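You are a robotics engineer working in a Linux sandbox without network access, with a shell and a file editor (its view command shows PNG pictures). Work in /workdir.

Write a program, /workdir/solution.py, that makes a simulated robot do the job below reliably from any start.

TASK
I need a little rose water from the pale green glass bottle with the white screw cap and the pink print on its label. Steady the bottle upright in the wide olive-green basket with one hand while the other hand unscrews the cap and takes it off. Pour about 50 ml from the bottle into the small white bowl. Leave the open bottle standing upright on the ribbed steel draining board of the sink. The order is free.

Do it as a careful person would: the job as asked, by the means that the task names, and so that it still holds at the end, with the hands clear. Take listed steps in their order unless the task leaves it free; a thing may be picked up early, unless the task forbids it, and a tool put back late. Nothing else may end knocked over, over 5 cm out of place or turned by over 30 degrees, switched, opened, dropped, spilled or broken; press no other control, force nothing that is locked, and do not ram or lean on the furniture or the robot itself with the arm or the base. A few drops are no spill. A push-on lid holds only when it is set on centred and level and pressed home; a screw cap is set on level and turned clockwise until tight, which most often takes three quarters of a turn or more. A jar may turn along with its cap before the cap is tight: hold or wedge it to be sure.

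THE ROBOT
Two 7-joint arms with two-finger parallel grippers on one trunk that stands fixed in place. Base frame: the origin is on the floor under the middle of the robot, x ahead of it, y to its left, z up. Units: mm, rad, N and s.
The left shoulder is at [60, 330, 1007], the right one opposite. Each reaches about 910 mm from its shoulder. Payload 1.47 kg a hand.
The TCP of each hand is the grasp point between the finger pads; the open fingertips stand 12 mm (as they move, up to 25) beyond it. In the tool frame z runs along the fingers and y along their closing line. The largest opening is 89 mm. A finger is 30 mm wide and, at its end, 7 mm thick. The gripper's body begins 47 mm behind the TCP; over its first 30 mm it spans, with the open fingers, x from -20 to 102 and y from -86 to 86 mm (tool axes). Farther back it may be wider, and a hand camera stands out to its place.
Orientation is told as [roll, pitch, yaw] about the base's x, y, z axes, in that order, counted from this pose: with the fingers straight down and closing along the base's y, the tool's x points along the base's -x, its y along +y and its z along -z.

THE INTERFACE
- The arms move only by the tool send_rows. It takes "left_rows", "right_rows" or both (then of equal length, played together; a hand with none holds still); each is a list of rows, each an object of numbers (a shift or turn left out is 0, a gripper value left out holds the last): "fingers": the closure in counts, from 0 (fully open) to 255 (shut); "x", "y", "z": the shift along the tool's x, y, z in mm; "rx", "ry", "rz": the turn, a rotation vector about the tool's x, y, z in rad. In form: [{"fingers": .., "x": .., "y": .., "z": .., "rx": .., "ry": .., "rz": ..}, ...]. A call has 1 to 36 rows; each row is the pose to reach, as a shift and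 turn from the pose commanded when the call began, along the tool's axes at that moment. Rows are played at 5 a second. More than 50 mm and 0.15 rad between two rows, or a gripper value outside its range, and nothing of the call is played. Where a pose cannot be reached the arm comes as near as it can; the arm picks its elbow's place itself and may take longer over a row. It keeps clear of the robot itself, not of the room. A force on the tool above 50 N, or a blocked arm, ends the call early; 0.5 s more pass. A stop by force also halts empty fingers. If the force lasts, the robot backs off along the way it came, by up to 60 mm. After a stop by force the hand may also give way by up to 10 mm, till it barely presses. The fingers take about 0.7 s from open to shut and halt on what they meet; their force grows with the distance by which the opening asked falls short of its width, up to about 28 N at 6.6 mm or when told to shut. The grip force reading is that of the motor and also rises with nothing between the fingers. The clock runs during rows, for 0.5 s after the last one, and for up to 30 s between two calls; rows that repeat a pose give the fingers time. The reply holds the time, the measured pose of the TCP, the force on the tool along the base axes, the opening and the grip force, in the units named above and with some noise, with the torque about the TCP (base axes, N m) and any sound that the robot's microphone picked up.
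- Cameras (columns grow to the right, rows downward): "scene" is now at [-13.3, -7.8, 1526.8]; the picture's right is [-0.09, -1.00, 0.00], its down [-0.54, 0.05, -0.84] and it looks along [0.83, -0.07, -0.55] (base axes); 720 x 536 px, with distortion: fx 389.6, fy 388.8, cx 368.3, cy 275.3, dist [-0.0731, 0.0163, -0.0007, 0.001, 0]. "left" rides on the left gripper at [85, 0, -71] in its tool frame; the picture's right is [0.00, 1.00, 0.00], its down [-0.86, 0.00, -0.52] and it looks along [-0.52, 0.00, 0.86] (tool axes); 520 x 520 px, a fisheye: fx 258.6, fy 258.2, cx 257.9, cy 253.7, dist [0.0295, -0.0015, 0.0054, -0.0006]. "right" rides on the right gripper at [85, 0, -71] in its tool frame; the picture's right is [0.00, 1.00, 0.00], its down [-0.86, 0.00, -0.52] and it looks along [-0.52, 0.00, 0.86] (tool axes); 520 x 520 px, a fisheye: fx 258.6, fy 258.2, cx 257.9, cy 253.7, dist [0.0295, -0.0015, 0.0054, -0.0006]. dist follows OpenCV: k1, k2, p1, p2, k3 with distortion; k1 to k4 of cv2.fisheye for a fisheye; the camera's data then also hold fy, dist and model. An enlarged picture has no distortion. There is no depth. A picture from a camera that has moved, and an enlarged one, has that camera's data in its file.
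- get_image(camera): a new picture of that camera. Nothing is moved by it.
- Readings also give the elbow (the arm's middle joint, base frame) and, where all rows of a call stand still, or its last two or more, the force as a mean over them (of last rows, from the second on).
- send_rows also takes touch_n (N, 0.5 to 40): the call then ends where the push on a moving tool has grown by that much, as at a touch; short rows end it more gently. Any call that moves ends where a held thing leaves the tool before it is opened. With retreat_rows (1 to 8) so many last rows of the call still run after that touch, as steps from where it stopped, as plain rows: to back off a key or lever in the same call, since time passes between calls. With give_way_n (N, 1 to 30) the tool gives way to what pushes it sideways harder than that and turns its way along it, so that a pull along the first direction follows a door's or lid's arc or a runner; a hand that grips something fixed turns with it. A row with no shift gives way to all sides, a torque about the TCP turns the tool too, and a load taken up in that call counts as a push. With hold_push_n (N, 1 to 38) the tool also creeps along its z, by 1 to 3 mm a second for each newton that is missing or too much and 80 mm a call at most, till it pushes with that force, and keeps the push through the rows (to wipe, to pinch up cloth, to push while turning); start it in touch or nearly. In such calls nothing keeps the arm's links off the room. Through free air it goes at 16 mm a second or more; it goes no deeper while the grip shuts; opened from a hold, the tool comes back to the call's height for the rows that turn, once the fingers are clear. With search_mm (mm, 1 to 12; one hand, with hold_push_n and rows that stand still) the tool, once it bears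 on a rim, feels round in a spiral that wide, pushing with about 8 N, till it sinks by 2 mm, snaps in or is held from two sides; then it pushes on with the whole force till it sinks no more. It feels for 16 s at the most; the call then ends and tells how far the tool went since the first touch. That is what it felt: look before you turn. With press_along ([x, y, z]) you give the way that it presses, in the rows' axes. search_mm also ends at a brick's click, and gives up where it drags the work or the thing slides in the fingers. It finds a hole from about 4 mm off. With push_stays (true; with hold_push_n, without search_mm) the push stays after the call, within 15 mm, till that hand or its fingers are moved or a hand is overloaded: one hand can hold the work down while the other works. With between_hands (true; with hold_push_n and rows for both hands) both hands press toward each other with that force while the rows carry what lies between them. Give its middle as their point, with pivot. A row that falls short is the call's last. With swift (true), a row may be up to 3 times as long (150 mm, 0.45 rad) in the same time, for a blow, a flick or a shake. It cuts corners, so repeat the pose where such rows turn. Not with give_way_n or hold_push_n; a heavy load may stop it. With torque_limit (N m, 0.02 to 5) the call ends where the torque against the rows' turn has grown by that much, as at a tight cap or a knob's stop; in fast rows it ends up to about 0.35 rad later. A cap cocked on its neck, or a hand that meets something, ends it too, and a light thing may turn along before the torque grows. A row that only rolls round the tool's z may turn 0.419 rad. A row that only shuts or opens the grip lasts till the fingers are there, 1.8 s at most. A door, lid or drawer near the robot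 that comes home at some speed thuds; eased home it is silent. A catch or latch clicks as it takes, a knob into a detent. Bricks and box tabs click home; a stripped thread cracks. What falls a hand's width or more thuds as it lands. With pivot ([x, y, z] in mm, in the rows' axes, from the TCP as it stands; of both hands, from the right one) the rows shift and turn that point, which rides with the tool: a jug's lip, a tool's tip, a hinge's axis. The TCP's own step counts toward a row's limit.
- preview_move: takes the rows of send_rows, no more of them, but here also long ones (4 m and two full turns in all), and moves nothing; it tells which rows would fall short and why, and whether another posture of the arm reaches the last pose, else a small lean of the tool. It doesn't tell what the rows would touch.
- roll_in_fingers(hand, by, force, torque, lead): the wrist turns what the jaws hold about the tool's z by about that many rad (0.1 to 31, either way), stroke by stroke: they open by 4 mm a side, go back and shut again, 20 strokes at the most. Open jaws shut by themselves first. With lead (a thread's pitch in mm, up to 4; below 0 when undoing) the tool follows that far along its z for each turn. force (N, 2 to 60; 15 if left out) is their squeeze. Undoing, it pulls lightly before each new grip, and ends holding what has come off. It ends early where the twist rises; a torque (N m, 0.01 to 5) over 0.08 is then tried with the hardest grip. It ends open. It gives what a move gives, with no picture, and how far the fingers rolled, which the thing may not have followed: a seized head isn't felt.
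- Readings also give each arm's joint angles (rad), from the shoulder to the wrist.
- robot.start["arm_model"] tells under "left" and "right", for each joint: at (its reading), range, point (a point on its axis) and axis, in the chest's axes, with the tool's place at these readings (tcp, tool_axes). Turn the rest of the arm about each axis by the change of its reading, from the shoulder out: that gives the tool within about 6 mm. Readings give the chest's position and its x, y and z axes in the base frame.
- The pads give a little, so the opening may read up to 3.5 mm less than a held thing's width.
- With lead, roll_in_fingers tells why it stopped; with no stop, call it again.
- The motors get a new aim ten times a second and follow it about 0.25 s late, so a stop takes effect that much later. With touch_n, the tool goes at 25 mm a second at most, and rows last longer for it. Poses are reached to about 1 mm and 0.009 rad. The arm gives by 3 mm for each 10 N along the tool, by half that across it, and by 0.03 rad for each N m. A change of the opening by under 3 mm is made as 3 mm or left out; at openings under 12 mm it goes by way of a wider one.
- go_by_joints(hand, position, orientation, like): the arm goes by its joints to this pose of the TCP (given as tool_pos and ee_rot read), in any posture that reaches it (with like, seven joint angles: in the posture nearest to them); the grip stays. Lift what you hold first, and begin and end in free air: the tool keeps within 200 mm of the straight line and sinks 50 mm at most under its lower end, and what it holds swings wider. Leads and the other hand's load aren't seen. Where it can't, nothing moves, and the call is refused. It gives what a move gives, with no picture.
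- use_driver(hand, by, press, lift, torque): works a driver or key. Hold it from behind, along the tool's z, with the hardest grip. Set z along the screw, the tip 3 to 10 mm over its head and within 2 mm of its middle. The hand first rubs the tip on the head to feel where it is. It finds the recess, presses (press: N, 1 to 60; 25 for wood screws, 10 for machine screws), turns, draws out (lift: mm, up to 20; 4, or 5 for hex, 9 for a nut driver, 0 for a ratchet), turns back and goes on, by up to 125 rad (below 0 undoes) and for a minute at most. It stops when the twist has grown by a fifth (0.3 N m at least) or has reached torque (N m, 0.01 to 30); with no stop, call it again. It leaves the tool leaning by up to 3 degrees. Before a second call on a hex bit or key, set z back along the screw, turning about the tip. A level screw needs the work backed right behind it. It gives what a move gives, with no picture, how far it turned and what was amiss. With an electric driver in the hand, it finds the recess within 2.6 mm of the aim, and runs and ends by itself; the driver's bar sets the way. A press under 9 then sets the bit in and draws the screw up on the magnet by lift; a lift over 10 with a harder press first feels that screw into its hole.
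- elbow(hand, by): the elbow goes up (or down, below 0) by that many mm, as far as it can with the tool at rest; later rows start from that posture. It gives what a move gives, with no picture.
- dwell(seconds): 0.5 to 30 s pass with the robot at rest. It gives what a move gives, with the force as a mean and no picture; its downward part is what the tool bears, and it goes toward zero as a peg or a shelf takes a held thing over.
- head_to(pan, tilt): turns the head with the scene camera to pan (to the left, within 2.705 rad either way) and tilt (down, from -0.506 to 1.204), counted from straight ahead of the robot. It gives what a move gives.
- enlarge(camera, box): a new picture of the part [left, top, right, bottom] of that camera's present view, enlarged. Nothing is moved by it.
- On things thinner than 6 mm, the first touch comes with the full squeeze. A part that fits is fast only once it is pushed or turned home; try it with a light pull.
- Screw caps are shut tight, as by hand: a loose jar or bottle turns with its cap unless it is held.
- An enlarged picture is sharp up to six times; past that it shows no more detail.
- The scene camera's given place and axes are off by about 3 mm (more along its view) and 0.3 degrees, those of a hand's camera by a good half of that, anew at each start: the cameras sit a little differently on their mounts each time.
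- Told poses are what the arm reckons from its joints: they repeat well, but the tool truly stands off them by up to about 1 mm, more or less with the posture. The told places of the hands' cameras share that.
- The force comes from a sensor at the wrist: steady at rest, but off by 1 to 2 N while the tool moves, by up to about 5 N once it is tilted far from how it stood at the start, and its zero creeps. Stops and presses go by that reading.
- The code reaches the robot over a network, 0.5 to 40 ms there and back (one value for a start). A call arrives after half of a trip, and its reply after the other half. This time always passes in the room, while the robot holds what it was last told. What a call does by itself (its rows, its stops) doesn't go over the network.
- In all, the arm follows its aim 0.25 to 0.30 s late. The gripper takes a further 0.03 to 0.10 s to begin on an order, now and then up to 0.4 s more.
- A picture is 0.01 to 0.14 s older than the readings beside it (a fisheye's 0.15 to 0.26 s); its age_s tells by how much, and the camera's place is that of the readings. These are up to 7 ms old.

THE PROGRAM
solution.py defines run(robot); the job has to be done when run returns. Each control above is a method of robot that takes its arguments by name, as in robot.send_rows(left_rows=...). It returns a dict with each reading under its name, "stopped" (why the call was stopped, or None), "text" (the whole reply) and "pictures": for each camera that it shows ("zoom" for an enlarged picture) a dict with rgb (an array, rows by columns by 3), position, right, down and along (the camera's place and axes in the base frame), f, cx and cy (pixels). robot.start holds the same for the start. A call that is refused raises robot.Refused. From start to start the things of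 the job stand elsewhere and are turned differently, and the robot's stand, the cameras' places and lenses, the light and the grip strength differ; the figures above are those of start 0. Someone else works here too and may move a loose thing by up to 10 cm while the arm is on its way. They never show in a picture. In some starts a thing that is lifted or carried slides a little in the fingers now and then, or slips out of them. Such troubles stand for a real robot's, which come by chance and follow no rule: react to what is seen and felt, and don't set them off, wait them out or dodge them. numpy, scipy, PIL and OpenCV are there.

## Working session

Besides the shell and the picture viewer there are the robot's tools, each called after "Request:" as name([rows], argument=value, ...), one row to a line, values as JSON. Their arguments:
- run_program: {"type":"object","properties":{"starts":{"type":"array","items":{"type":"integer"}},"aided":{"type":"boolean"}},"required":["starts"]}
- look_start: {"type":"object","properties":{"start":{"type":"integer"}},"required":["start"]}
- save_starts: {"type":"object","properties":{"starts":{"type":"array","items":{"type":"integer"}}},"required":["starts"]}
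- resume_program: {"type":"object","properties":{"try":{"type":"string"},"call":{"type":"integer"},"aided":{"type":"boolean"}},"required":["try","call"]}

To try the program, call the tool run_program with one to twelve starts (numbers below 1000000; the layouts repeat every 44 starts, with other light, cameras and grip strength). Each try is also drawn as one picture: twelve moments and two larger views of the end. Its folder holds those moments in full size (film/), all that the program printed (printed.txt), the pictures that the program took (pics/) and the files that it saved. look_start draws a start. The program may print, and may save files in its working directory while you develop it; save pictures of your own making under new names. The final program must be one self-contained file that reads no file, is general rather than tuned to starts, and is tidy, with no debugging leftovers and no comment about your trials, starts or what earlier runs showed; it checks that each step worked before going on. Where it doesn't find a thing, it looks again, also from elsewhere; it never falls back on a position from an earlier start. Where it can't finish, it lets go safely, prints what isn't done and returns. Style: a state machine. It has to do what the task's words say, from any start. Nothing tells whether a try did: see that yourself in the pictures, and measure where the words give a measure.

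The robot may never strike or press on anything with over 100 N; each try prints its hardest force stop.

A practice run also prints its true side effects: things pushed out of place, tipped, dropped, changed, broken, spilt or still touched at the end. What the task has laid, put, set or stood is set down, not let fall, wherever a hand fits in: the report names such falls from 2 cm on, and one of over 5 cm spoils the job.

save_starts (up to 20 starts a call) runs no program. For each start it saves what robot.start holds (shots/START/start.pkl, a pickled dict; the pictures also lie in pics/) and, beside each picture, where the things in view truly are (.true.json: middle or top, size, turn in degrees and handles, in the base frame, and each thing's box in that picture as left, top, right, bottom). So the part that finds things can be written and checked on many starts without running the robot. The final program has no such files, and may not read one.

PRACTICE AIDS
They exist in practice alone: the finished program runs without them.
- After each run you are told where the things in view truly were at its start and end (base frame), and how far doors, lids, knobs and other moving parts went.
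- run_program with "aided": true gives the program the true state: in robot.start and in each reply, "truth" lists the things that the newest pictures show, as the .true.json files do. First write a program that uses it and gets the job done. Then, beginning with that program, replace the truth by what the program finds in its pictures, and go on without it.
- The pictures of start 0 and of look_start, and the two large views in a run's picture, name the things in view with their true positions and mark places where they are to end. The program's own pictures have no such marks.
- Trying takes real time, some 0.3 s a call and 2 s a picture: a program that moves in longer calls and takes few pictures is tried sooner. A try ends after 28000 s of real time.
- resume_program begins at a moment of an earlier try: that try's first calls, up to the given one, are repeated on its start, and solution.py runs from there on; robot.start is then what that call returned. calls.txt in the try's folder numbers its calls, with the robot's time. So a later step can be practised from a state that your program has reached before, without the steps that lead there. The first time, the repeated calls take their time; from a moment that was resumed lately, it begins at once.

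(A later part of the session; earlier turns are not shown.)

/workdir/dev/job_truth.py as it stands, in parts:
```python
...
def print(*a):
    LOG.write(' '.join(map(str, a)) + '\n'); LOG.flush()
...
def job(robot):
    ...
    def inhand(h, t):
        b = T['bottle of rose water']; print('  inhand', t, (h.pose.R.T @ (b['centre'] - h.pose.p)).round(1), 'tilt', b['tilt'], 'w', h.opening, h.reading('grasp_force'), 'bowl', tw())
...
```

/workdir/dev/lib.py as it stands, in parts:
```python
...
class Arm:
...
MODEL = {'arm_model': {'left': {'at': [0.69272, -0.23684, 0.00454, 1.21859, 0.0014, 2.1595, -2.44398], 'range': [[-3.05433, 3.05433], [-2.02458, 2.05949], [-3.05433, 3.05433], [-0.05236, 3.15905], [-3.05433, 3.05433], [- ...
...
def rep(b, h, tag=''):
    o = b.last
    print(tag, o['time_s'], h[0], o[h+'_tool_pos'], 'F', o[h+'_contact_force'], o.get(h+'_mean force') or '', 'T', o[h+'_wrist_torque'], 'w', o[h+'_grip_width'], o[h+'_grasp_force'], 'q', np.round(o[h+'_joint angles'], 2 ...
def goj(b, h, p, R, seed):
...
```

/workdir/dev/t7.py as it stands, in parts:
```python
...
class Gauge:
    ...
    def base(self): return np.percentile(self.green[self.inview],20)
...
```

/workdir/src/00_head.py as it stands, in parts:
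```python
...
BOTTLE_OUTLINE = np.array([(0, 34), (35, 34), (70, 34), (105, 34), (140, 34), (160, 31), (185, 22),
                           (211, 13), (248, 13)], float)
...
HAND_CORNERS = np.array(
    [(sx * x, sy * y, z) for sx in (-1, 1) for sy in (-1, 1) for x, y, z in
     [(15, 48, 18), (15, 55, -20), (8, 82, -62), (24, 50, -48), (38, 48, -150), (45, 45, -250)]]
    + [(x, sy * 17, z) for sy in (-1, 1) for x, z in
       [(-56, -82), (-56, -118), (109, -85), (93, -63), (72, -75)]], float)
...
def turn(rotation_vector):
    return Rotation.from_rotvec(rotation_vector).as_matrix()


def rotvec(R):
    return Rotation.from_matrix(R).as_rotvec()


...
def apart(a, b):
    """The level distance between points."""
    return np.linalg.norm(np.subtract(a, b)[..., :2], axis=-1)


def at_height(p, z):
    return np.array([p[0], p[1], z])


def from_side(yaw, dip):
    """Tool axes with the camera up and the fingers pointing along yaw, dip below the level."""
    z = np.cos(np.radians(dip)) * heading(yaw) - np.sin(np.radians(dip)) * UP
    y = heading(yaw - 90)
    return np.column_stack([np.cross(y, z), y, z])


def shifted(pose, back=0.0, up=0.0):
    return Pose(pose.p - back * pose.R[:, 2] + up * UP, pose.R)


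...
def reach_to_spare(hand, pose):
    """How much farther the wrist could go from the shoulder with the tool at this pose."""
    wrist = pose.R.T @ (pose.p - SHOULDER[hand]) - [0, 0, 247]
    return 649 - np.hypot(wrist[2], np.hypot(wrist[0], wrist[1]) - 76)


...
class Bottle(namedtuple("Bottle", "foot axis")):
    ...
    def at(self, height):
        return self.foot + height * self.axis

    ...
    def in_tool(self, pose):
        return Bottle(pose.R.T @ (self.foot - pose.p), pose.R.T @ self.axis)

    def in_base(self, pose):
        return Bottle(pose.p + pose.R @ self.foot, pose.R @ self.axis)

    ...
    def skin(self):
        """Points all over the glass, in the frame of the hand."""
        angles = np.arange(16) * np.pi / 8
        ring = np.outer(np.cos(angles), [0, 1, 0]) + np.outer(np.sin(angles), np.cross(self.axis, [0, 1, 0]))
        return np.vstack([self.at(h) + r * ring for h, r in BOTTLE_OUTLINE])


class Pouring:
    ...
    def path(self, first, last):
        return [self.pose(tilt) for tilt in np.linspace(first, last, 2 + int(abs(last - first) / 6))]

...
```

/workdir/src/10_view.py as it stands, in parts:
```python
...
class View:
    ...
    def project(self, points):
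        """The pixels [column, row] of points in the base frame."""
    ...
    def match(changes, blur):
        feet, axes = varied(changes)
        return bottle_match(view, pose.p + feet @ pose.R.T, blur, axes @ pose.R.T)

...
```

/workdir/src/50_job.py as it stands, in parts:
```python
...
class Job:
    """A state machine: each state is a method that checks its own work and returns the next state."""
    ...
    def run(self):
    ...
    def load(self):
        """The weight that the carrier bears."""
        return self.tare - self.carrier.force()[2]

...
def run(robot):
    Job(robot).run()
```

```bash
cd /workdir; ls dev runs | head -100; cat dev/lib.py | head -80; cat dev/k5.py | head -120; nproc; free -g
```

```text
dev:
e1.py
e2.py
e3.py
e4.py
e5.py
e6.py
e7.py
e8.py
e9.py
hist.py
job_truth.py
k1.py
k2.py
k3.py
k4.py
k5.py
k6.py
k7.py
k8.py
layouts.npy
lib.py
m1.py
m2.py
mont.py
t1.py
t10.py
t11.py
t12.py
t13.py
t14.py
t2.py
t3.py
t4.py
t5.py
t6.py
t7.py
t8.py
t9.py
u1.py
u2.py
v.py

runs:
002_start1
004_start0
005_start0
006_start0
007_start0
008_start0
009_start0
010_start0
011_start0
012_start0
013_start4
014_start4
015_start4
016_start19
017_start19
017_start24
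017_start27
018_start1
018_start19
018_start25
019_start10
019_start11
019_start12
019_start13
019_start2
019_start28
019_start3
019_start5
019_start6
019_start7
019_start8
019_start9
import numpy as np, cv2, pickle, time
from scipy.spatial.transform import Rotation as Rot
np.set_printoptions(precision=3, suppress=True, linewidth=160)
DOWN = np.diag([-1.0, 1.0, -1.0])
Z = np.array([0, 0, 1.0])
def unit(v):
    v = np.asarray(v, float); return v / np.linalg.norm(v)
def turn(v): return Rot.from_rotvec(v).as_matrix()
def rotvec(R): return Rot.from_matrix(R).as_rotvec()
def from_rpy(a): return Rot.from_euler('xyz', a).as_matrix() @ DOWN
def to_rpy(R):
    import warnings
    with warnings.catch_warnings():
        warnings.simplefilter('ignore')
        return Rot.from_matrix(R @ DOWN).as_euler('xyz')
def side(yaw, dip):
    """camera up; fingers point along yaw, dipped by dip (deg)"""
    y, d = np.radians(yaw), np.radians(dip)
    z = np.array([np.cos(y) * np.cos(d), np.sin(y) * np.cos(d), -np.sin(d)])
    yy = np.array([np.sin(y), -np.cos(y), 0])
    return np.column_stack([np.cross(yy, z), yy, z])
class Arm:
    def __init__(s, start, hand):
        m = start['arm_model'][hand]
        s.at = np.array(m['at']); s.rng = np.array(m['range'])
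        c = np.array(start['chest position'], float)
        s.pt = np.array(m['point']) + c; s.ax = np.array([unit(a) for a in m['axis']])
        s.tcp = np.array(m['tcp']) + c; s.R = Rot.from_matrix(np.array(m['tool_axes']).T).as_matrix()
    def fk(s, q):
        R = np.eye(3); t = np.zeros(3); P = []; A = []
        Rs = Rot.from_rotvec(s.ax * (q - s.at)[:, None]).as_matrix()
        for i in range(7):
            P.append(R @ s.pt[i] + t); A.append(R @ s.ax[i])
            t = R @ (s.pt[i] - Rs[i] @ s.pt[i]) + t; R = R @ Rs[i]
        return R @ s.tcp + t, R @ s.R, np.array(P), np.array(A)
    def ik(s, p, R, q, n=100, pull=None):
        q = np.array(q, float)
        for k in range(n):
            pp, RR, P, A = s.fk(q)
            e = np.r_[(p - pp) / 300, rotvec(R @ RR.T)]
            if np.linalg.norm(e) < 3e-4 and (pull is None or k > 30): return q, True
            J = np.vstack([np.cross(A, pp - P).T / 300, A.T])
            Ji = J.T @ np.linalg.inv(J @ J.T + 1e-3 * np.eye(6))
            d = Ji @ e
            if pull is not None and k <= 30: d += (np.eye(7) - np.linalg.pinv(J) @ J) @ (pull - q) * 0.3
            d *= min(1, 0.3 / (np.abs(d).max() + 1e-9))
            q = np.clip(q + d, s.rng[:, 0] + 0.03, s.rng[:, 1] - 0.03)
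        return q, False
MODEL = {'arm_model': {'left': {'at': [0.69272, -0.23684, 0.00454, 1.21859, 0.0014, 2.1595, -2.44398], 'range': [[-3.05433, 3.05433], [-2.02458, 2.05949], [-3.05433, 3.05433], [-0.05236, 3.15905], [-3.05433, 3.05433], [-1.65806, 3.10669], [-3.05433, 3.05433]], 'point': [[60.0, 330.0, 0.0], [60.0, 330.0, 0.0], [7.1, 373.9, 284.8], [46.2, 341.1, 297.1], [231.4, 185.7, 551.9], [231.4, 185.7, 551.9], [289.6, 136.8, 454.9]], 'axis': [[0.0, 0.0, -1.0], [0.6386, 0.7695, 0.0], [0.1805, -0.1498, -0.9721], [0.642, 0.7667, 0.0011], [-0.6371, 0.5343, -0.5555], [0.6427, 0.7662, -0.0001], [-0.0001, 0.0003, 1.0]], 'slides': [False, False, False, False, False, False, False], 'tcp': [289.7, 136.8, 305.1], 'tool_axes': [[-1.0, 0.0004, -0.0001], [0.0004, 1.0, -0.0003], [0.0001, -0.0003, -1.0]]}, 'right': {'at': [1.29277, -0.39305, -0.52238, 1.49941, -0.20874, 1.97903, -2.42391], 'range': [[-3.05433, 3.05433], [-2.02458, 2.05949], [-3.05433, 3.05433], [-0.05236, 3.15905], [-3.05433, 3.05433], [-1.65806, 3.10669], [-3.05433, 3.05433]], 'point': [[60.0, -330.0, 0.0], [60.0, -330.0, 0.0], [29.2, -437.9, 270.7], [65.9, -404.7, 288.1], [290.3, -229.5, 493.6], [290.3, -229.5, 493.6], [347.4, -179.3, 396.6]], 'axis': [[0.0, 0.0, 1.0], [-0.9616, 0.2745, 0.0], [-0.1052, -0.3683, 0.9237], [-0.7068, 0.6811, 0.1911], [0.6903, 0.605, 0.3969], [-0.6594, 0.7518, 0.0009], [-0.0007, 0.0006, -1.0]], 'slides': [False, False, False, False, False, False, False], 'tcp': [347.3, -179.2, 246.8], 'tool_axes': [[-1.0, -0.0023, 0.0007], [-0.0023, 1.0, 0.0006], [-0.0007, 0.0006, -1.0]]}}, 'chest position': [-0.0, 0.0, 1007.0]}
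class Bot:
    def __init__(s, robot):
        s.r = robot; s.last = robot.start; s.arm = {}
        st = robot.start if 'arm_model' in robot.start else MODEL
        s.cmd = {h: s.pose(h) for h in ('left', 'right')}
        if st: s.arm = {h: Arm(st, h) for h in ('left', 'right')}
        s.n = 0
    def do(s, name, **k):
        out = getattr(s.r, name)(**k)
        if 'left_tool_pos' in out: s.last = out
        return out
    def pose(s, h): return np.array(s.last[h + '_tool_pos'], float), from_rpy(s.last[h + '_ee_rot'])
    def q(s, h): return np.array(s.last[h + '_joint angles'])
    def rows(s, h, poses, fingers=None):
        p0, R0 = s.cmd[h]; out = []
        for p, R in poses:
            d = R0.T @ (p - p0); w = rotvec(R0.T @ R)
            r = dict(zip(('x', 'y', 'z', 'rx', 'ry', 'rz'), map(float, np.r_[d, w])))
            if fingers is not None: r['fingers'] = fingers
            out.append(r)
        return out
    def line(s, a, b, step=30, ang=0.1):
        w = rotvec(b[1] @ a[1].T)
        n = max(1, int(np.ceil(max(np.linalg.norm(b[0] - a[0]) / step, np.linalg.norm(w) / ang))))
        return [(a[0] + (b[0] - a[0]) * t, turn(w * t) @ a[1]) for t in np.arange(1, n + 1) / n]
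    def path(s, h, poses, fingers=None, **k):
        for i in range(0, len(poses), 36):
            out = s.do('send_rows', **{h + '_rows': s.rows(h, poses[i:i + 36], fingers)}, **k)
            s.cmd[h] = s.pose(h) if out['stopped'] else poses[i:i + 36][-1]
            if out['stopped']: print('STOP', out['stopped'][:60]); break
        return out
import sys; sys.path.insert(0,'dev'); sys.path.insert(0,'/tmp')
from lib import Arm, MODEL
from base import *
np.set_printoptions(precision=2, suppress=True, linewidth=200)
def K(ax,a):
    c,s=np.cos(a),np.sin(a); x,y,z=ax; C=1-c
    return np.array([[c+x*x*C,x*y*C-z*s,x*z*C+y*s],[y*x*C+z*s,c+y*y*C,y*z*C-x*s],[z*x*C-y*s,z*y*C+x*s,c+z*z*C]])
def fk(s,q):
    R=np.eye(3); t=np.zeros(3); P=np.zeros((7,3)); A=np.zeros((7,3))
    for i in range(7):
        Ri=K(s.ax[i],q[i]-s.at[i]); P[i]=R@s.pt[i]+t; A[i]=R@s.ax[i]
        t=R@(s.pt[i]-Ri@s.pt[i])+t; R=R@Ri
    return R@s.tcp+t,R@s.R,P,A
def rv(R):
    v=np.array([R[2,1]-R[1,2],R[0,2]-R[2,0],R[1,0]-R[0,1]])/2; n=np.linalg.norm(v)
    return v*(np.arctan2(n,(np.trace(R)-1)/2)/n) if n>1e-9 else v
def solve(a,q,pose,n=12):
    for k in range(n):
        pp,RR,P,A=fk(a,q); e=np.r_[(pose.p-pp)/300,rv(pose.R@RR.T)]
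        D=pp-P; J=np.vstack([np.array([A[:,1]*D[:,2]-A[:,2]*D[:,1],A[:,2]*D[:,0]-A[:,0]*D[:,2],A[:,0]*D[:,1]-A[:,1]*D[:,0]])/300,A.T])
        if np.linalg.norm(e)<1e-3: return q,True,P,J
        d=J.T@np.linalg.solve(J@J.T+1e-4*np.eye(6),e)
        q=np.clip(q+d*min(1,0.25/np.abs(d).max()),a.rng[:,0],a.rng[:,1])
    return q,False,P,J
def dense(st,step=20,sw=0.07):
    out=[st[0]]
    for a,b in zip(st,st[1:]):
        n=int(np.ceil(max(np.linalg.norm(b.p-a.p)/step,np.linalg.norm(rotvec(b.R@a.R.T))/sw,1)))
        out+=[blend(a,b,t) for t in np.arange(1,n+1)/n]
    return out
def run(a,like,path):
    q,ok,P,J=solve(a,np.array(like,float),path[0],60)
    if not ok: return None
    Q=[q];El=[];S=[];W=[]
    for pose in path:
        q,ok,P,J=solve(a,q,pose)
        if not ok: return None
        Q.append(q);El.append(P[2:4]);S.append(np.linalg.svd(J,compute_uv=False)[-1]);W.append(P[5])
    Q=np.array(Q);El=np.array(El)
    return dict(Q=Q,lim=min((Q-a.rng[:,0]).min(),(a.rng[:,1]-Q).min()),jump=np.abs(np.diff(Q,axis=0)).max(),sv=min(S),ey=El[:,:,1].min(),eY=El[:,:,1].max(),ez=El[:,:,2].min(),W=np.array(W))
def seeds(a,pose,n=150,rng=np.random.default_rng(0)):
    out=[]
    for i in range(n):
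        q,ok,P,J=solve(a,rng.uniform(a.rng[:,0],a.rng[:,1])*0.8,pose,80)
        if ok and all(np.abs(q-o).max()>0.35 for o in out): out.append(q)
    return out
def cap_path(C,dip=30,half=30,off=0):
    mid=yaw_of(C-SHOULDER['right'])+off
    def cap(yaw,up=0):
        R=from_side(yaw,dip); return Pose(C+(CAP_GRIP_HEIGHT+up)*UP-CAP_GRIP_SHORT*R[:,2],R)
    R=from_side(10,30); over=Pose(C+[20,-330,16]-9*R[:,2],R)
    return dense([shifted(cap(mid),120,20),shifted(cap(mid-half),70),cap(mid-half),cap(mid+half),cap(mid+half,45),shifted(over,0,230),over,shifted(over,40,230)])
if __name__=='__main__':
    a=Arm(MODEL,'right'); Cs=[np.array([x,y,894.]) for x in (680,760,830) for y in (-130,10)]
    path=cap_path(np.array([760,-60,894.])); res=[]
    for q in seeds(a,path[0],250):
        r=run(a,q,path)
        if r is None or r['ey']<-560: continue
        rs=[run(a,q,cap_path(C)) for C in Cs]; good=[x for x in rs if x]
        if good: print(q,len(good),{k:round(float(f(x[k] for x in good)),2) for k,f in (('lim',min),('jump',max),('sv',min),('ey',min),('ez',min))})
2
               total        used        free      shared  buff/cache   available
Mem:               3           0           3           0           0           3
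Swap:              0           0           0
```

```bash
cd /workdir; cat dev/job_truth.py
```

```text
READY = {"left": (Pose(np.array([600.0, 420.0, 1130.0]), from_side(-10, 14)), [-1.6, 0.55, 1.8, 2.5, 0.2, -0.45, -0.7]),
         "right": (Pose(np.array([570.0, -350.0, 1150.0]), from_side(0, 25)), [1.65, 1.1, -2.0, 2.35, 2.1, 0.75, -1.25])}
import pickle
LOG = open('log.txt', 'w')
def print(*a):
    LOG.write(' '.join(map(str, a)) + '\n'); LOG.flush()
def run(robot):
    try: job(robot)
    except Exception as e:
        import traceback; print(traceback.format_exc()); import builtins; builtins.print('FAILED', repr(e))
def job(robot):
    body = Body(robot); L, Rt = Hand(body, 'left'), Hand(body, 'right')
    T = {}; n = [0]; E = []; H = []
    call = body.call
    def logged(control, **k):
        o = call(control, **k)
        for t in o.get('truth', []): T[t['name']] = t
        H.append(dict(control=control, t=body.readings['time_s'], tag=tag[0], truth={t['name']: (t['centre'], t.get('tilt'), t.get('yaw')) for t in o.get('truth', []) if t['name'] in ('bottle of rose water', 'lid', 'white bowl', 'herb basket')}, r={k: v for k, v in o.items() if k not in ('pictures', 'truth', 'text')})); pickle.dump(H, open('H.pkl', 'wb'))
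        if o.get('stopped'): print('   stop', body.readings['time_s'], o['stopped'][:90])
        extra = [l for l in o['text'].split('\n') if not l.startswith(('left_', 'right_', 'time_s', 'chest', 'head', 'stopped', 'truth')) and 'joints allow' not in l]
        if 'right_elbow' in o: E.append(np.r_[o['time_s'], o['right_elbow'], o['left_elbow'], o['right_joint angles'], o['left_joint angles']]); np.save('E.npy', E)
        if extra and control not in ('get_image', 'enlarge'): print('   text', extra[:3])
        if control in ('get_image', 'enlarge'):
            n[0] += 1
            pic = list(o['pictures'].values())[0]
            pickle.dump(dict(pic, ncall=len(H), truth={t['name']: t for t in o.get('truth', [])}, allt=dict(T), left=tuple(L.pose), rightp=tuple(Rt.pose), t=body.readings['time_s']), open('%s_%s%s.pkl' % (tag[0], k['camera'], '_z%d' % n[0] if control == 'enlarge' else ''), 'wb'))
        return o
    body.call = logged; tag = ['x']
    def view(cam, t): tag[0] = t; return body.view(cam)
    def rep(h, t): print(t, body.readings['time_s'], h.name[0], h.pose.p, 'F', h.reading('contact_force'), 'w', h.opening, h.reading('grasp_force'), 'q', np.round(h.reading('joint angles'), 1).tolist(), 'elbow', h.reading('elbow'))
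    def tb(): return Bottle(np.array(T['bottle of rose water']['centre']) - 124 * UP, UP)
    def tw(): return np.array(T['white bowl']['centre'])
    def inhand(h, t):
        b = T['bottle of rose water']; print('  inhand', t, (h.pose.R.T @ (b['centre'] - h.pose.p)).round(1), 'tilt', b['tilt'], 'w', h.opening, h.reading('grasp_force'), 'bowl', tw())
    for h in (L, Rt): h.swing_to(*READY[h.name]); rep(h, 'ready')
    body.call('head_to', pan=0.0, tilt=0.58)
    sc = view('scene', 'a0'); b = tb(); C = b.foot.copy(); top = 890
    body.close_up('scene', sc, b.at(125), 170); body.close_up('scene', sc, tw(), 130); body.close_up('scene', sc, at_height(C + [0, -260, 0], 890), 230)
    view('left', 'a0'); view('right', 'a0')
    def take(h, yaw, t):
        R = from_side(yaw, BODY_GRIP_DIP)
        for back, up in ((150, 60), (75, 20)):
            b = tb(); g = Pose(b.at(BODY_GRIP_HEIGHT) - BODY_GRIP_SHORT * R[:, 2], R)
            h.go(shifted(g, back, up)); view(h.name, '%s%d' % (t, back)); print(t, back, tb().foot)
        b = tb(); g = Pose(b.at(BODY_GRIP_HEIGHT) - BODY_GRIP_SHORT * R[:, 2], R)
        h.move(g, step=12, touch_n=5); view(h.name, t + '0'); f = h.force(); h.grip(SHUT); rep(h, 'gripped'); view(h.name, t + 'grip')
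        return b.in_tool(h.pose), f
    held, tare = take(L, yaw_of(C - SHOULDER['left']) - 8, 'b')
    b = tb(); mid = yaw_of(b.foot - SHOULDER['right'])
    def cap(yaw, up=0):
        R = from_side(yaw, CAP_GRIP_DIP); return Pose(b.at(CAP_GRIP_HEIGHT + up) - CAP_GRIP_SHORT * R[:, 2], R)
    half = max(a for a in range(15, 36) if a == 15 or reach_to_spare('right', cap(mid + a, 45)) > 12); print('half', half, mid)
    Rt.go(shifted(cap(mid), 120, 20), fingers=OPEN); view('right', 'c0'); view('scene', 'c0'); b = tb()
    Rt.go(shifted(cap(mid - half), 70)); view('right', 'c1'); b = tb(); print('cap', T['lid']['centre'])
    Rt.move(cap(mid - half), step=12, touch_n=5, fingers=ROUND_CAP); view('right', 'c2')
    rise = 0
    for k in range(14):
        Rt.grip(SHUT); f0 = Rt.reading('contact_force')
        Rt.play([cap(mid + a * half, rise + (a + 1) * half / 75) for a in np.linspace(-1, 1, 12)[1:]]); rise += half / 37.5 * 0.8
        f1 = Rt.reading('contact_force')
        free = Rt.move(cap(mid + half, rise + 12), step=3, touch_n=4)
        print('stroke', k, f0, f1, Rt.opening, free, np.round(Rt.reading('joint angles'), 1).tolist())
        if free: break
        Rt.move(cap(mid + half, rise)); Rt.grip(ROUND_CAP)
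        Rt.play([cap(mid + a * half, rise) for a in np.linspace(1, -1, 10)[1:]])
    Rt.go(cap(mid + half, 45)); view('right', 'c3'); rep(Rt, 'cap off')
    R = from_side(10, CAP_GRIP_DIP); spot = at_height(C + [50, -330, 0], top)
    over = Pose(spot + (CAP_GRIP_HEIGHT - CAP_BOTTOM) * UP - CAP_GRIP_SHORT * R[:, 2], R)
    Rt.go(shifted(over, 0, 270), shifted(over, 0, 20)); view('right', 'd0'); rep(Rt, 'over')
    Rt.move(shifted(over, 0, -8), step=2, touch_n=3); rep(Rt, 'cap down'); Rt.grip(100); Rt.go(shifted(Rt.aim, 0, 30), shifted(over, 100, 200), fingers=None); Rt.grip(OPEN)
    view('right', 'd1'); print('lid', T['lid'])
    # pour
    held = tb().in_tool(L.pose)
    L.go(shifted(L.aim, 0, 100), step=20); w = L.force() - tare; print('weight', w); view('left', 'd2'); view('right', 'd2')
    W = tw()
    def floor(P):
        f = np.full(len(P), float(top))
        f = np.where(np.hypot(*(P - C)[:, :2].T) < BASKET_RADIUS + 15, top + BASKET_HEIGHT, f)
        return np.where(np.hypot(*(P - W)[:, :2].T) < BOWL_RADIUS + 12, np.maximum(f, top + BOWL_HEIGHT), f)
    def pour(yaw, tilt):
        d = heading(yaw + 90); R = turn(np.radians(tilt) * np.cross(UP, d)) @ from_side(yaw, BODY_GRIP_DIP)
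        Rm = turn(np.radians(max(tilt, 60)) * np.cross(UP, d)) @ from_side(yaw, BODY_GRIP_DIP)
        p = at_height(W + 3 * d - Rm @ held.at(LIP_HEIGHT), 0)
        P = p + np.vstack([HAND_CORNERS, held.skin()]) @ R.T
        f = floor(P) if tilt > 60 else np.maximum(floor(P), top + BASKET_HEIGHT + 8)
        z = max((f + 14 - P[:, 2]).max(), top + BOWL_HEIGHT + 42 - (R @ held.at(LIP_HEIGHT))[2])
        return Pose(p + z * UP, R)
    def cost(yaw):
        spare = min(reach_to_spare('left', pour(yaw, t)) for t in (0, 60, 80, 100))
        return held.in_base(pour(yaw, 88)).at(LIP_HEIGHT)[2] + 5 * max(0, 25 - spare) + 0.5 * abs(yaw + 48)
    yaw = min(range(-70, -30, 3), key=cost); print('pour yaw', yaw, cost(yaw), [reach_to_spare('left', pour(yaw, t)).round() for t in (0, 60, 80, 100)])
    L.go(Pose(at_height(pour(yaw, 0).p, L.aim.p[2]), pour(yaw, 0).R), step=25); rep(L, 'beside')
    L.go(*[pour(yaw, t) for t in range(10, 61, 10)], step=20, swing=0.08); rep(L, 'tilt60')
    def watch():
        best = None
        for az in range(40, 100, 5):
            for far in (230, 260, 300, 340):
                eye = at_height(W - far * heading(az), top + 385); R = from_side(min(az, (az + yaw_of(eye - SHOULDER['right'])) / 2), 22)
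                pose = Pose(eye - R @ CAMERA_IN_TOOL, R)
                c = abs(az - (yaw + 90 + 50)) + 0.1 * far + 5 * max(0, 30 - reach_to_spare('right', pose)) + max(0, pose.p[0] - C[0] - 70)
                if best is None or c < best[0]: best = c, pose, az, far
        print('watch', best[0], best[2:]); return best[1]
    wp = watch(); Rt.go(Pose(at_height(Rt.aim.p, wp.p[2] + 30), Rt.aim.R), wp); rep(Rt, 'watch')
    wide = view('right', 'e60'); inhand(L, 60); W = tw(); body.close_up('right', wide, W + 15 * UP, 75)
    L.go(*[pour(yaw, t) for t in (65, 70, 75, 80, 84)], step=20, swing=0.05)
    wide = view('right', 'e84'); view('left', 'e84'); inhand(L, 84); W = tw(); body.close_up('right', wide, W + 15 * UP, 75)
    print('before', [L.force()[2] for i in range(2)])
    poured = 0; tilt = 90.5
    while poured < 40 and tilt < 100:
        tilt += 1.5
        L.move(pour(yaw, tilt)); f = []
        while True:
            tag[0] = 'p%d_%d' % (tilt * 10, len(f)); body.close_up('right', wide, W + 15 * UP, 75)
            f.append(float(L.force()[2]))
            if poured + (f[-1] - f[0]) / NEWTON_PER_ML > 40 or (len(f) > 3 and f[-1] - f[-4] < 0.04): break
        poured += max(0, (f[-1] - f[0] + 0.5 * (f[2] - f[0] if len(f) > 2 else 0)) / NEWTON_PER_ML)
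        print('  tilt', tilt, f, round(poured))
    tag[0] = 'p999_0'; body.close_up('right', wide, W + 15 * UP, 75)
    view('right', 'e90'); inhand(L, tilt)
    L.move(pour(yaw, tilt - 8)); print('after', [L.force()[2] for i in range(2)]); tag[0] = 'q0'; body.close_up('right', wide, W + 15 * UP, 75)
    L.move(pour(yaw, 60)); wide = view('right', 'q1'); body.close_up('right', wide, W + 15 * UP, 75); inhand(L, 60)
    Rg = from_side(yaw_of(C - SHOULDER['right']) + 8, BODY_GRIP_DIP)
    Rt.go(shifted(Pose(C + 112 * UP, Rg), 260, 110))
    L.go(*[pour(yaw, t) for t in range(50, -1, -10)], step=20, swing=0.08)
    R = from_side(yaw_of(C - SHOULDER['left']) - 8, BODY_GRIP_DIP); down = Pose(C - R @ held.foot, R)
    L.go(shifted(L.aim, 0, 10), shifted(down, 0, 100), shifted(down, 0, 30), step=25); view('right', 'f0'); view('left', 'f0'); inhand(L, 'over basket'); print('weight', L.force() - tare)
    L.move(shifted(down, 0, -20), step=3, touch_n=5); rep(L, 'down'); print(L.force() - tare, L.pose.p - down.p)
    L.grip(OPEN); L.go(shifted(L.aim, 75, 25), shifted(L.aim, 220, 110)); view('left', 'f1'); print(T['bottle of rose water'])
    held, tare = take(Rt, yaw_of(C - SHOULDER['right']) + 8, 'g')
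    Rt.go(shifted(Rt.aim, 0, 100), step=20); print('weight', Rt.force() - tare)
    R = from_side(10, BODY_GRIP_DIP); down = Pose(at_height(C + [-30, -250, 0], top) - R @ held.foot, R)
    Rt.go(shifted(down, 0, 104), shifted(down, 0, 30), step=25); view('right', 'h0'); view('scene', 'h0'); inhand(Rt, 'over board')
    Rt.move(shifted(down, 0, -20), step=3, touch_n=5); rep(Rt, 'down'); print(Rt.force() - tare, Rt.pose.p - down.p)
    Rt.grip(OPEN); Rt.go(shifted(Rt.aim, 75, 25), shifted(Rt.aim, 120, 110)); view('right', 'h1'); print(T['bottle of rose water'])
    sc = view('scene', 'i0'); body.close_up('scene', sc, W, 90)
```

```bash
cd /workdir; cat src/00_head.py src/10_view.py src/30_hand.py src/50_job.py > /tmp/sol.py; cat > dev/mock.py <<'EOF'
"""A kinematic stand-in for the robot, for catching errors in the program's logic."""
import sys, importlib.util; sys.path.insert(0,'dev')
import numpy as np, warnings
from scipy.spatial.transform import Rotation as Rot
from lib import Arm, MODEL
spec=importlib.util.spec_from_file_location('sol','/tmp/sol.py'); S=importlib.util.module_from_spec(spec); spec.loader.exec_module(S)
from types import SimpleNamespace
Pose,UP,Bottle=S.Pose,S.UP,S.Bottle
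S.time=SimpleNamespace(sleep=lambda s:None)
np.set_printoptions(precision=1,suppress=True,linewidth=200)
def K(ax,a):
    c,s=np.cos(a),np.sin(a); x,y,z=ax; C=1-c
    return np.array([[c+x*x*C,x*y*C-z*s,x*z*C+y*s],[y*x*C+z*s,c+y*y*C,y*z*C-x*s],[z*x*C-y*s,z*y*C+x*s,c+z*z*C]])
def fk(s,q):
    R=np.eye(3); t=np.zeros(3); P=np.zeros((7,3)); A=np.zeros((7,3))
    for i in range(7):
        Ri=K(s.ax[i],q[i]-s.at[i]); P[i]=R@s.pt[i]+t; A[i]=R@s.ax[i]
        t=R@(s.pt[i]-Ri@s.pt[i])+t; R=R@Ri
    return R@s.tcp+t,R@s.R,P,A
def rv(R):
    v=np.array([R[2,1]-R[1,2],R[0,2]-R[2,0],R[1,0]-R[0,1]])/2; n=np.linalg.norm(v)
    return v*(np.arctan2(n,(np.trace(R)-1)/2)/n) if n>1e-9 else v
def solve(a,q,pose,n=15):
    for k in range(n):
        pp,RR,P,A=fk(a,q); e=np.r_[(pose.p-pp)/300,rv(pose.R@RR.T)]
        D=pp-P; J=np.vstack([np.array([A[:,1]*D[:,2]-A[:,2]*D[:,1],A[:,2]*D[:,0]-A[:,0]*D[:,2],A[:,0]*D[:,1]-A[:,1]*D[:,0]])/300,A.T])
        if np.linalg.norm(e)<1e-3: return q,True,P
        d=J.T@np.linalg.solve(J@J.T+1e-4*np.eye(6),e)
        q=np.clip(q+d*min(1,0.25/np.abs(d).max()),a.rng[:,0],a.rng[:,1])
    return q,False,P
class Refused(Exception): pass
class Mock:
    Refused=Refused
    def __init__(s,C,W,trouble=None,seed=0):
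        s.rng=np.random.default_rng(seed); s.trouble=trouble or (lambda m:None)
        s.arm={h:Arm(MODEL,h) for h in ('left','right')}; s.q={h:s.arm[h].at.copy() for h in s.arm}
        s.pose={h:Pose(*fk(s.arm[h],s.q[h])[:2]) for h in s.arm}; s.cmd=dict(s.pose); s.w={h:88.8 for h in s.arm}; s.ask=dict(s.w)
        s.C=np.r_[C,890.]; s.C0=s.C.copy(); s.W=np.r_[W,890.]; s.b=Bottle(np.r_[C,894.],UP); s.by=None; s.inhand=None
        s.capturn=0; s.cap='on'; s.capgrip=False; s.capin=None; s.t=0; s.ml=0; s.pan,s.tilt=0,.58; s.F={h:np.zeros(3) for h in s.arm}
        s.calls=0; s.pics=0; s.notes={}; s.mins={}; s.job=None; s.start=s.reply()
    def note(s,t): s.notes.setdefault(t+'@'+(s.job.state.value if s.job else ''),round(s.t))
    def least(s,k,v):
        if v<s.mins.get(k,(1e9,))[0]: s.mins[k]=(round(float(v),2),s.job.state.value)
    def floor(s,p): return 894. if S.apart(p,s.C)<120 else 890.
    def reply(s,stopped=None,**k):
        s.calls+=1; o=dict(time_s=s.t,stopped=stopped,text='',pictures={},**k)
        for h in s.arm:
            F=s.F[h].copy()
            if s.by==h: F[2]+= -9.5+s.ml*0.0098+min(12,3.3*max(0,s.floor(s.b.foot)+1.5-s.b.foot[2]))*(2 if s.b.foot[2]<s.floor(s.b.foot)+1.5 else 0)
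            if s.by==h and s.fresh: F[2]=0
            with warnings.catch_warnings():
                warnings.simplefilter('ignore')
                o.update({h+'_tool_pos':s.pose[h].p.round(1).tolist(),h+'_ee_rot':Rot.from_matrix(s.pose[h].R@S.FINGERS_DOWN).as_euler('xyz').round(3).tolist(),h+'_grip_width':s.w[h],h+'_contact_force':F.tolist(),h+'_grasp_force':0})
        return o
    fresh=False
    def pass_time(s,dt):
        s.t+=dt
        if s.cap!='on' and s.b.tilt>88:
            d=max(0,24*(s.b.tilt-88)-s.ml)*0.21*dt; s.ml+=d
            if d>0: s.least('-lipoff',-S.apart(s.b.at(248),s.W))
    def fingers(s,h,c):
        ask=88.8*(1-c/255); s.ask[h]=ask; p=s.pose[h].p
        hgt=(p-s.b.foot)@s.b.axis; off=np.linalg.norm(p-s.b.at(hgt))
        if off<25 and 20<hgt<170 and ask<66:
            s.w[h]=66.
            if s.by!=h: s.by,s.inhand,s.fresh=h,s.b.in_tool(s.pose[h]),True; f,a=s.inhand; s.inhand=Bottle(f*(1,0,1),a*(1,0,1)); s.least('-gripoff',-abs(f[1]))
        elif h=='right' and ask<31 and (s.cap=='held' or s.cap=='on' and off<16 and 240<hgt<268): s.w[h]=31.5; s.capgrip=True
        else:
            s.w[h]=ask
            if s.by==h:
                s.by=None
                if s.b.foot[2]>s.floor(s.b.foot)+5 or s.b.tilt>8: s.note('DROPPED %s %d'%(s.b.foot,s.b.tilt))
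                s.b=Bottle(S.at_height(s.b.foot,s.floor(s.b.foot)),UP)
            if h=='right' and s.capgrip:
                s.capgrip=False
                if s.cap=='held':
                    s.cap='down'; s.capat=s.pose[h].p+s.pose[h].R@s.capin
                    if s.capat[2]>895: s.note('CAP DROPPED')
    def step(s,h,pose,touch):
        old=s.pose[h]; q,ok,P=solve(s.arm[h],s.q[h],pose)
        if not ok: s.note('unreachable '+h); pose=Pose(*fk(s.arm[h],q)[:2])
        s.least('-jump'+h[0],-np.abs(q-s.q[h]).max()); s.q[h]=q; s.pose[h]=pose
        s.least('lim'+h[0],min((q-s.arm[h].rng[:,0]).min(),(s.arm[h].rng[:,1]-q).min())); s.least('spare'+h[0],S.reach_to_spare(h,pose))
        if h=='right': s.least('elbowy',P[2:4,1].min()-s.C0[1]+570)
        pts={k:s.pose[k].p+S.HAND_CORNERS@s.pose[k].R.T for k in s.arm}
        s.least('hands',np.linalg.norm(pts['left'][:,None]-pts['right'][None],axis=-1).min())
        c=pts[h]; s.least('top'+h[0],(c[:,2]-890-78*(S.apart(c,s.C)<155)-61*(S.apart(c,s.W)<60)).min())
        if s.by==h:
            s.b=s.inhand.in_base(pose)
            if s.b.foot[2]>s.floor(s.b.foot)+3: s.fresh=False
            sk=pose.p+s.inhand.skin()@pose.R.T
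            rim=np.abs(S.apart(sk,s.C)-145)<10; bw=S.apart(sk,s.W)<58
            if rim.any(): s.least('overrim',sk[rim,2].min()-968)
            if bw.any(): s.least('overbowl',sk[bw,2].min()-951)
            if pose.p[2]<old.p[2] and s.b.foot[2]<s.floor(s.b.foot)+0.5:
                if not touch: s.note('RAMMED')
                s.pose[h]=S.shifted(pose,up=s.floor(s.b.foot)-s.b.foot[2]); s.b=s.inhand.in_base(s.pose[h]); return True
        o='left' if h=='right' else 'right'
        for k in s.arm:
            if s.by!=k and s.job.state.value not in ('unscrew','lay_cap','grasp','release'):
                d=pts[k]-s.b.foot; hh=np.clip(d@s.b.axis,0,248); s.least('bottle'+k[0],(np.linalg.norm(d-hh[:,None]*s.b.axis,axis=1)-np.interp(hh,*S.BOTTLE_OUTLINE.T)).min())
        if h=='right' and s.capgrip:
            if s.cap=='on':
                s.capturn+=np.degrees(rv(pose.R@old.R.T)[2])
                if pose.p[2]-old.p[2]>1 and abs(rv(pose.R@old.R.T)[2])<.01:
                    if s.capturn<300: s.pose[h]=old; return True
                    s.cap='held'; s.capin=old.R.T@(s.b.at(238)-old.p)
            elif (pose.p+pose.R@s.capin)[2]<890 and pose.p[2]<old.p[2]:
                if not touch: s.note('CAP RAMMED')
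                return True
        return False
    def send_rows(s,left_rows=None,right_rows=None,touch_n=None,**k):
        s.trouble(s); h,rows=('left',left_rows) if left_rows else ('right',right_rows); base=s.cmd[h]; last=base
        if not 1<=len(rows)<=36: raise Refused('rows')
        poses=[]
        for r in rows:
            assert all(type(v) in (int,float) for v in r.values()),r
            pose=Pose(base.p+base.R@[r.get(a,0) for a in 'xyz'],base.R@S.turn([r.get('r'+a,0) for a in 'xyz']))
            if np.linalg.norm(pose.p-last.p)>50 or np.linalg.norm(S.rotvec(pose.R@last.R.T))>.15: s.note('REFUSED'); raise Refused('long row')
            poses.append(pose); last=pose
        for r,pose in zip(rows,poses):
            s.pass_time(max(.2,np.linalg.norm(pose.p-s.cmd[h].p)/25 if touch_n else 0)); s.cmd[h]=pose
            if s.step(h,pose,touch_n):
                s.cmd[h]=s.pose[h]; s.pass_time(.5); return s.reply("the force on the tool changed by as much as was asked; the commanded pose now lies on the row's line" if touch_n else 'force')
            if 'fingers' in r: s.fingers(h,r['fingers'])
        s.pass_time(.5); return s.reply()
    def go_by_joints(s,hand,position,orientation,like):
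        pose=Pose(np.array(position),Rot.from_euler('xyz',orientation).as_matrix()@S.FINGERS_DOWN)
        s.q[hand],ok,P=solve(s.arm[hand],np.array(like,float),pose,80); assert ok
        s.pose[hand]=s.cmd[hand]=pose; s.t+=4; return s.reply()
    def head_to(s,pan,tilt): s.pan,s.tilt=pan,tilt; s.t+=1; return s.reply()
    def dwell(s,seconds): s.pass_time(seconds+.5); return s.reply()
    def camera(s,c):
        if c=='scene':
            R=S.from_side(np.degrees(s.pan),np.degrees(s.tilt)); d=dict(position=[-13,-8,1527],right=R[:,1],down=-R[:,0],along=R[:,2],f=390,cx=368,cy=275); shape=(536,720,3)
        else:
            p,R=s.pose[c]; d=dict(position=p+R@[85,0,-71],right=R[:,1],down=R@[-.856,0,-.517],along=R@[-.517,0,.856],f=258,cx=258,cy=254,model='fisheye',dist=[.03,0,0,0]); shape=(520,520,3)
        return dict(d,rgb=np.zeros((4,4,3),np.uint8),shape=shape,name=c)
    def get_image(s,camera): s.trouble(s); s.pics+=1; s.pass_time(.4); o=s.reply(); o['pictures']={camera:s.camera(camera)}; return o
    def enlarge(s,camera,box):
        assert all(type(v) is int for v in box) and box[2]>box[0] and box[3]>box[1]
        s.pics+=1; s.pass_time(.1); o=s.reply(); o['pictures']={'zoom':s.camera(camera)}; return o
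M=None
V=S.View
class View(V):
    def __init__(s,p): V.__init__(s,p); s.shape=p['shape'][:2]; s.name=p['name']
    def sees(s,*pts):
        uv=s.project(np.array(pts)); return (uv>0).all() and (uv<s.shape[::-1]).all()
S.View=View
def search(match,centre,reach,step):
    v=match.args[0]; f=match.func
    p,top={S.bottle_match:(M.b.foot,230),S.bowl_match:(M.W,60),S.basket_match:(M.C,78)}[f]
    ok=(np.abs(p-centre)[:2]<=np.array(reach)[:2]+8).all() and v.sees(p+45*UP,p+top*UP)
    if f is S.bottle_match and M.b.tilt>20: ok=False
    if not ok and step==3.0: M.note('unseen %s %s'%(f.__name__,v.name))
    return (S.at_height(p,centre[2])+M.rng.normal(0,2,3)*(1,1,0),.8) if ok else (np.array(centre,float),.1)
S.search=search
def fit_held(v,pose,held):
    if M.by is None: return held,.05
    if not v.sees(M.b.at(45),M.b.at(230)): M.note('held unseen '+v.name); return held,.05
    f,a=M.b.in_tool(pose); return Bottle((f+M.rng.normal(0,2,3))*(1,0,1),a*(1,0,1)),.6
S.fit_held=fit_held
def ribbed(v):
    x,y=np.meshgrid(np.arange(-120,90,4),np.arange(-350,-150,4)); d=np.minimum(np.minimum(x+120,90-x),np.minimum(y+350,-150-y))
    return M.C0+np.c_[x.ravel(),y.ravel(),0*x.ravel()],d.ravel()*1.
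S.ribbed_area=ribbed
S.bare_neck_match=lambda v,b:.9 if M.cap!='on' else 0
class Gauge:
    def __init__(s,*a): pass
    def read(s,v,b): return max(0,M.ml-7*(b.tilt>86))+M.rng.normal(0,.7) if M.ml>12 else 0
S.Gauge=Gauge
def play(C,W,trouble=None,seed=0,trace=False):
    global M
    M=Mock(np.array(C,float),np.array(W,float),trouble,seed); job=S.Job(M); M.job=job; said=[]; S.print=lambda *a:said.append(' '.join(map(str,a)))
    seq=[]
    for st in S.State:
        if hasattr(job,st.value):
            def w(f=getattr(job,st.value),n=st.value): seq.append(n); return f()
            setattr(job,st.value,w)
    job.run()
    print('t %d calls %d pics %d ml %.0f bottle %s cap %s'%(M.t,M.calls,M.pics,M.ml,M.b.foot-M.C0,(M.capat-M.C0) if M.cap=='down' else M.cap),M.notes,[x for x in said if 'NOT' in x or 'Stop' in x])
    if trace: print('   ',' '.join(seq))
    return M
if __name__=='__main__':
    mins={}
    for r in np.load('dev/layouts.npy'):
        print(int(r[0]),end=' '); m=play(r[1:3],r[3:5],trace=r[0]==0)
        for k,v in m.mins.items():
            if v<mins.get(k,(1e9,)): mins[k]=v+(int(r[0]),)
    print(mins)
EOF
time python3 dev/mock.py
```

```text
0 t 180 calls 173 pics 76 ml 49 bottle [ -44.5 -250.1    0. ] cap [  38.9 -321.2   -1.9] {} []
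    survey grasp unscrew lay_cap lift aim tip pour tip_back to_basket release grasp lift to_board release check
1 t 179 calls 173 pics 76 ml 49 bottle [ -44.5 -250.1    0. ] cap [  38.9 -321.3   -1.9] {} []
2 t 179 calls 174 pics 77 ml 49 bottle [ -44.5 -250.1    0. ] cap [  38.9 -321.2   -1.9] {} []
3 t 180 calls 173 pics 76 ml 49 bottle [ -44.5 -250.1    0. ] cap [  38.9 -321.2   -1.9] {} []
4 t 177 calls 174 pics 77 ml 49 bottle [ -44.5 -250.1    0. ] cap [  38.9 -321.3   -1.9] {} []
5 t 179 calls 173 pics 76 ml 49 bottle [ -44.5 -250.1    0. ] cap [  38.9 -321.2   -1.9] {} []
6 t 178 calls 173 pics 76 ml 49 bottle [ -44.5 -250.1    0. ] cap [  39.  -321.1   -1.9] {} []
7 t 178 calls 173 pics 76 ml 49 bottle [ -44.5 -250.1    0. ] cap [  38.9 -321.2   -1.9] {} []
8 t 180 calls 174 pics 77 ml 49 bottle [ -44.5 -250.1    0. ] cap [  38.9 -321.2   -1.9] {} []
9 t 179 calls 175 pics 78 ml 49 bottle [ -44.5 -250.1    0. ] cap [  38.9 -321.3   -1.9] {'held unseen right@to_basket': 134} []
10 t 179 calls 173 pics 76 ml 49 bottle [ -44.5 -250.1    0. ] cap [  38.9 -321.3   -1.9] {} []
11 t 179 calls 173 pics 76 ml 49 bottle [ -44.5 -250.1    0. ] cap [  38.8 -321.3   -1.9] {} []
12 t 178 calls 173 pics 76 ml 49 bottle [ -44.5 -250.1    0. ] cap [  38.9 -321.2   -1.9] {} []
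13 t 179 calls 173 pics 76 ml 49 bottle [ -44.5 -250.1    0. ] cap [  38.9 -321.2   -1.9] {} []
14 t 179 calls 173 pics 76 ml 49 bottle [ -44.5 -250.1    0. ] cap [  38.8 -321.3   -1.9] {} []
15 t 179 calls 173 pics 76 ml 49 bottle [ -44.5 -250.1    0. ] cap [  38.8 -321.3   -1.9] {} []
16 t 179 calls 173 pics 76 ml 49 bottle [ -44.5 -250.1    0. ] cap [  38.9 -321.2   -1.9] {} []
17 t 178 calls 173 pics 76 ml 49 bottle [ -44.5 -250.1    0. ] cap [  38.8 -321.3   -1.9] {} []
18 t 179 calls 173 pics 76 ml 49 bottle [ -44.5 -250.1    0. ] cap [  38.9 -321.3   -1.9] {} []
19 t 179 calls 175 pics 78 ml 49 bottle [ -44.5 -250.1    0. ] cap [  38.9 -321.2   -1.9] {'held unseen right@to_basket': 134} []
20 t 178 calls 173 pics 76 ml 49 bottle [ -44.5 -250.1    0. ] cap [  38.8 -321.3   -1.9] {} []
21 t 179 calls 173 pics 76 ml 49 bottle [ -44.5 -250.1    0. ] cap [  38.9 -321.2   -1.9] {} []
22 t 178 calls 173 pics 76 ml 49 bottle [ -44.5 -250.1    0. ] cap [  38.9 -321.2   -1.9] {} []
23 t 179 calls 173 pics 76 ml 49 bottle [ -44.5 -250.1    0. ] cap [  38.9 -321.3   -1.9] {} []
24 t 173 calls 170 pics 70 ml 49 bottle [ 16.  -39.9 132.8] cap [  38.8 -321.3   -1.9] {'unreachable right@lift': 167, 'unreachable right@to_board': 169} ["Stopped at the step 'to_board': the right hand did not get to [ 756. -262. 1135.]: it is out of reach.", 'NOT DONE: standing the bottle on the draining board.']
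25 t 185 calls 181 pics 78 ml 49 bottle [ -44.5 -250.1    0. ] cap [  38.8 -321.3   -1.9] {'held unseen right@to_basket': 140} []
26 t 178 calls 173 pics 76 ml 49 bottle [ -44.5 -250.1    0. ] cap [  38.9 -321.2   -1.9] {} []
27 t 178 calls 173 pics 76 ml 49 bottle [ -44.5 -250.1    0. ] cap [  38.9 -321.2   -1.9] {} []
28 t 179 calls 174 pics 77 ml 49 bottle [ -44.5 -250.1    0. ] cap [  38.9 -321.2   -1.9] {} []
29 t 178 calls 174 pics 77 ml 49 bottle [ -44.5 -250.1    0. ] cap [  38.9 -321.3   -1.9] {} []
30 t 178 calls 173 pics 76 ml 49 bottle [ -44.5 -250.1    0. ] cap [  38.8 -321.3   -1.9] {} []
31 t 179 calls 173 pics 76 ml 49 bottle [ -44.5 -250.1    0. ] cap [  38.8 -321.3   -1.9] {} []
{'-jumpl': (-0.33, 'release', 6), 'liml': (0.36, 'pour', 19), 'sparel': (16.16, 'tip', 28), 'hands': (13.7, 'unscrew', 29), 'topl': (1.7, 'release', 31), '-gripoff': (-3.22, 'grasp', 6), '-jumpr': (-0.48, 'tip_back', 10), 'limr': (0.0, 'lift', 24), 'sparer': (12.45, 'unscrew', 25), 'elbowy': (51.58, 'grasp', 24), 'topr': (2.48, 'lay_cap', 25), 'bottler': (44.55, 'tip_back', 10), 'overrim': (13.37, 'tip_back', 6), 'overbowl': (26.99, 'pour', 31), '-lipoff': (-12.35, 'pour', 7), 'bottlel': (190.09, 'lift', 6)}
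real	0m15.983s
user	0m15.825s
sys	0m0.073s
```

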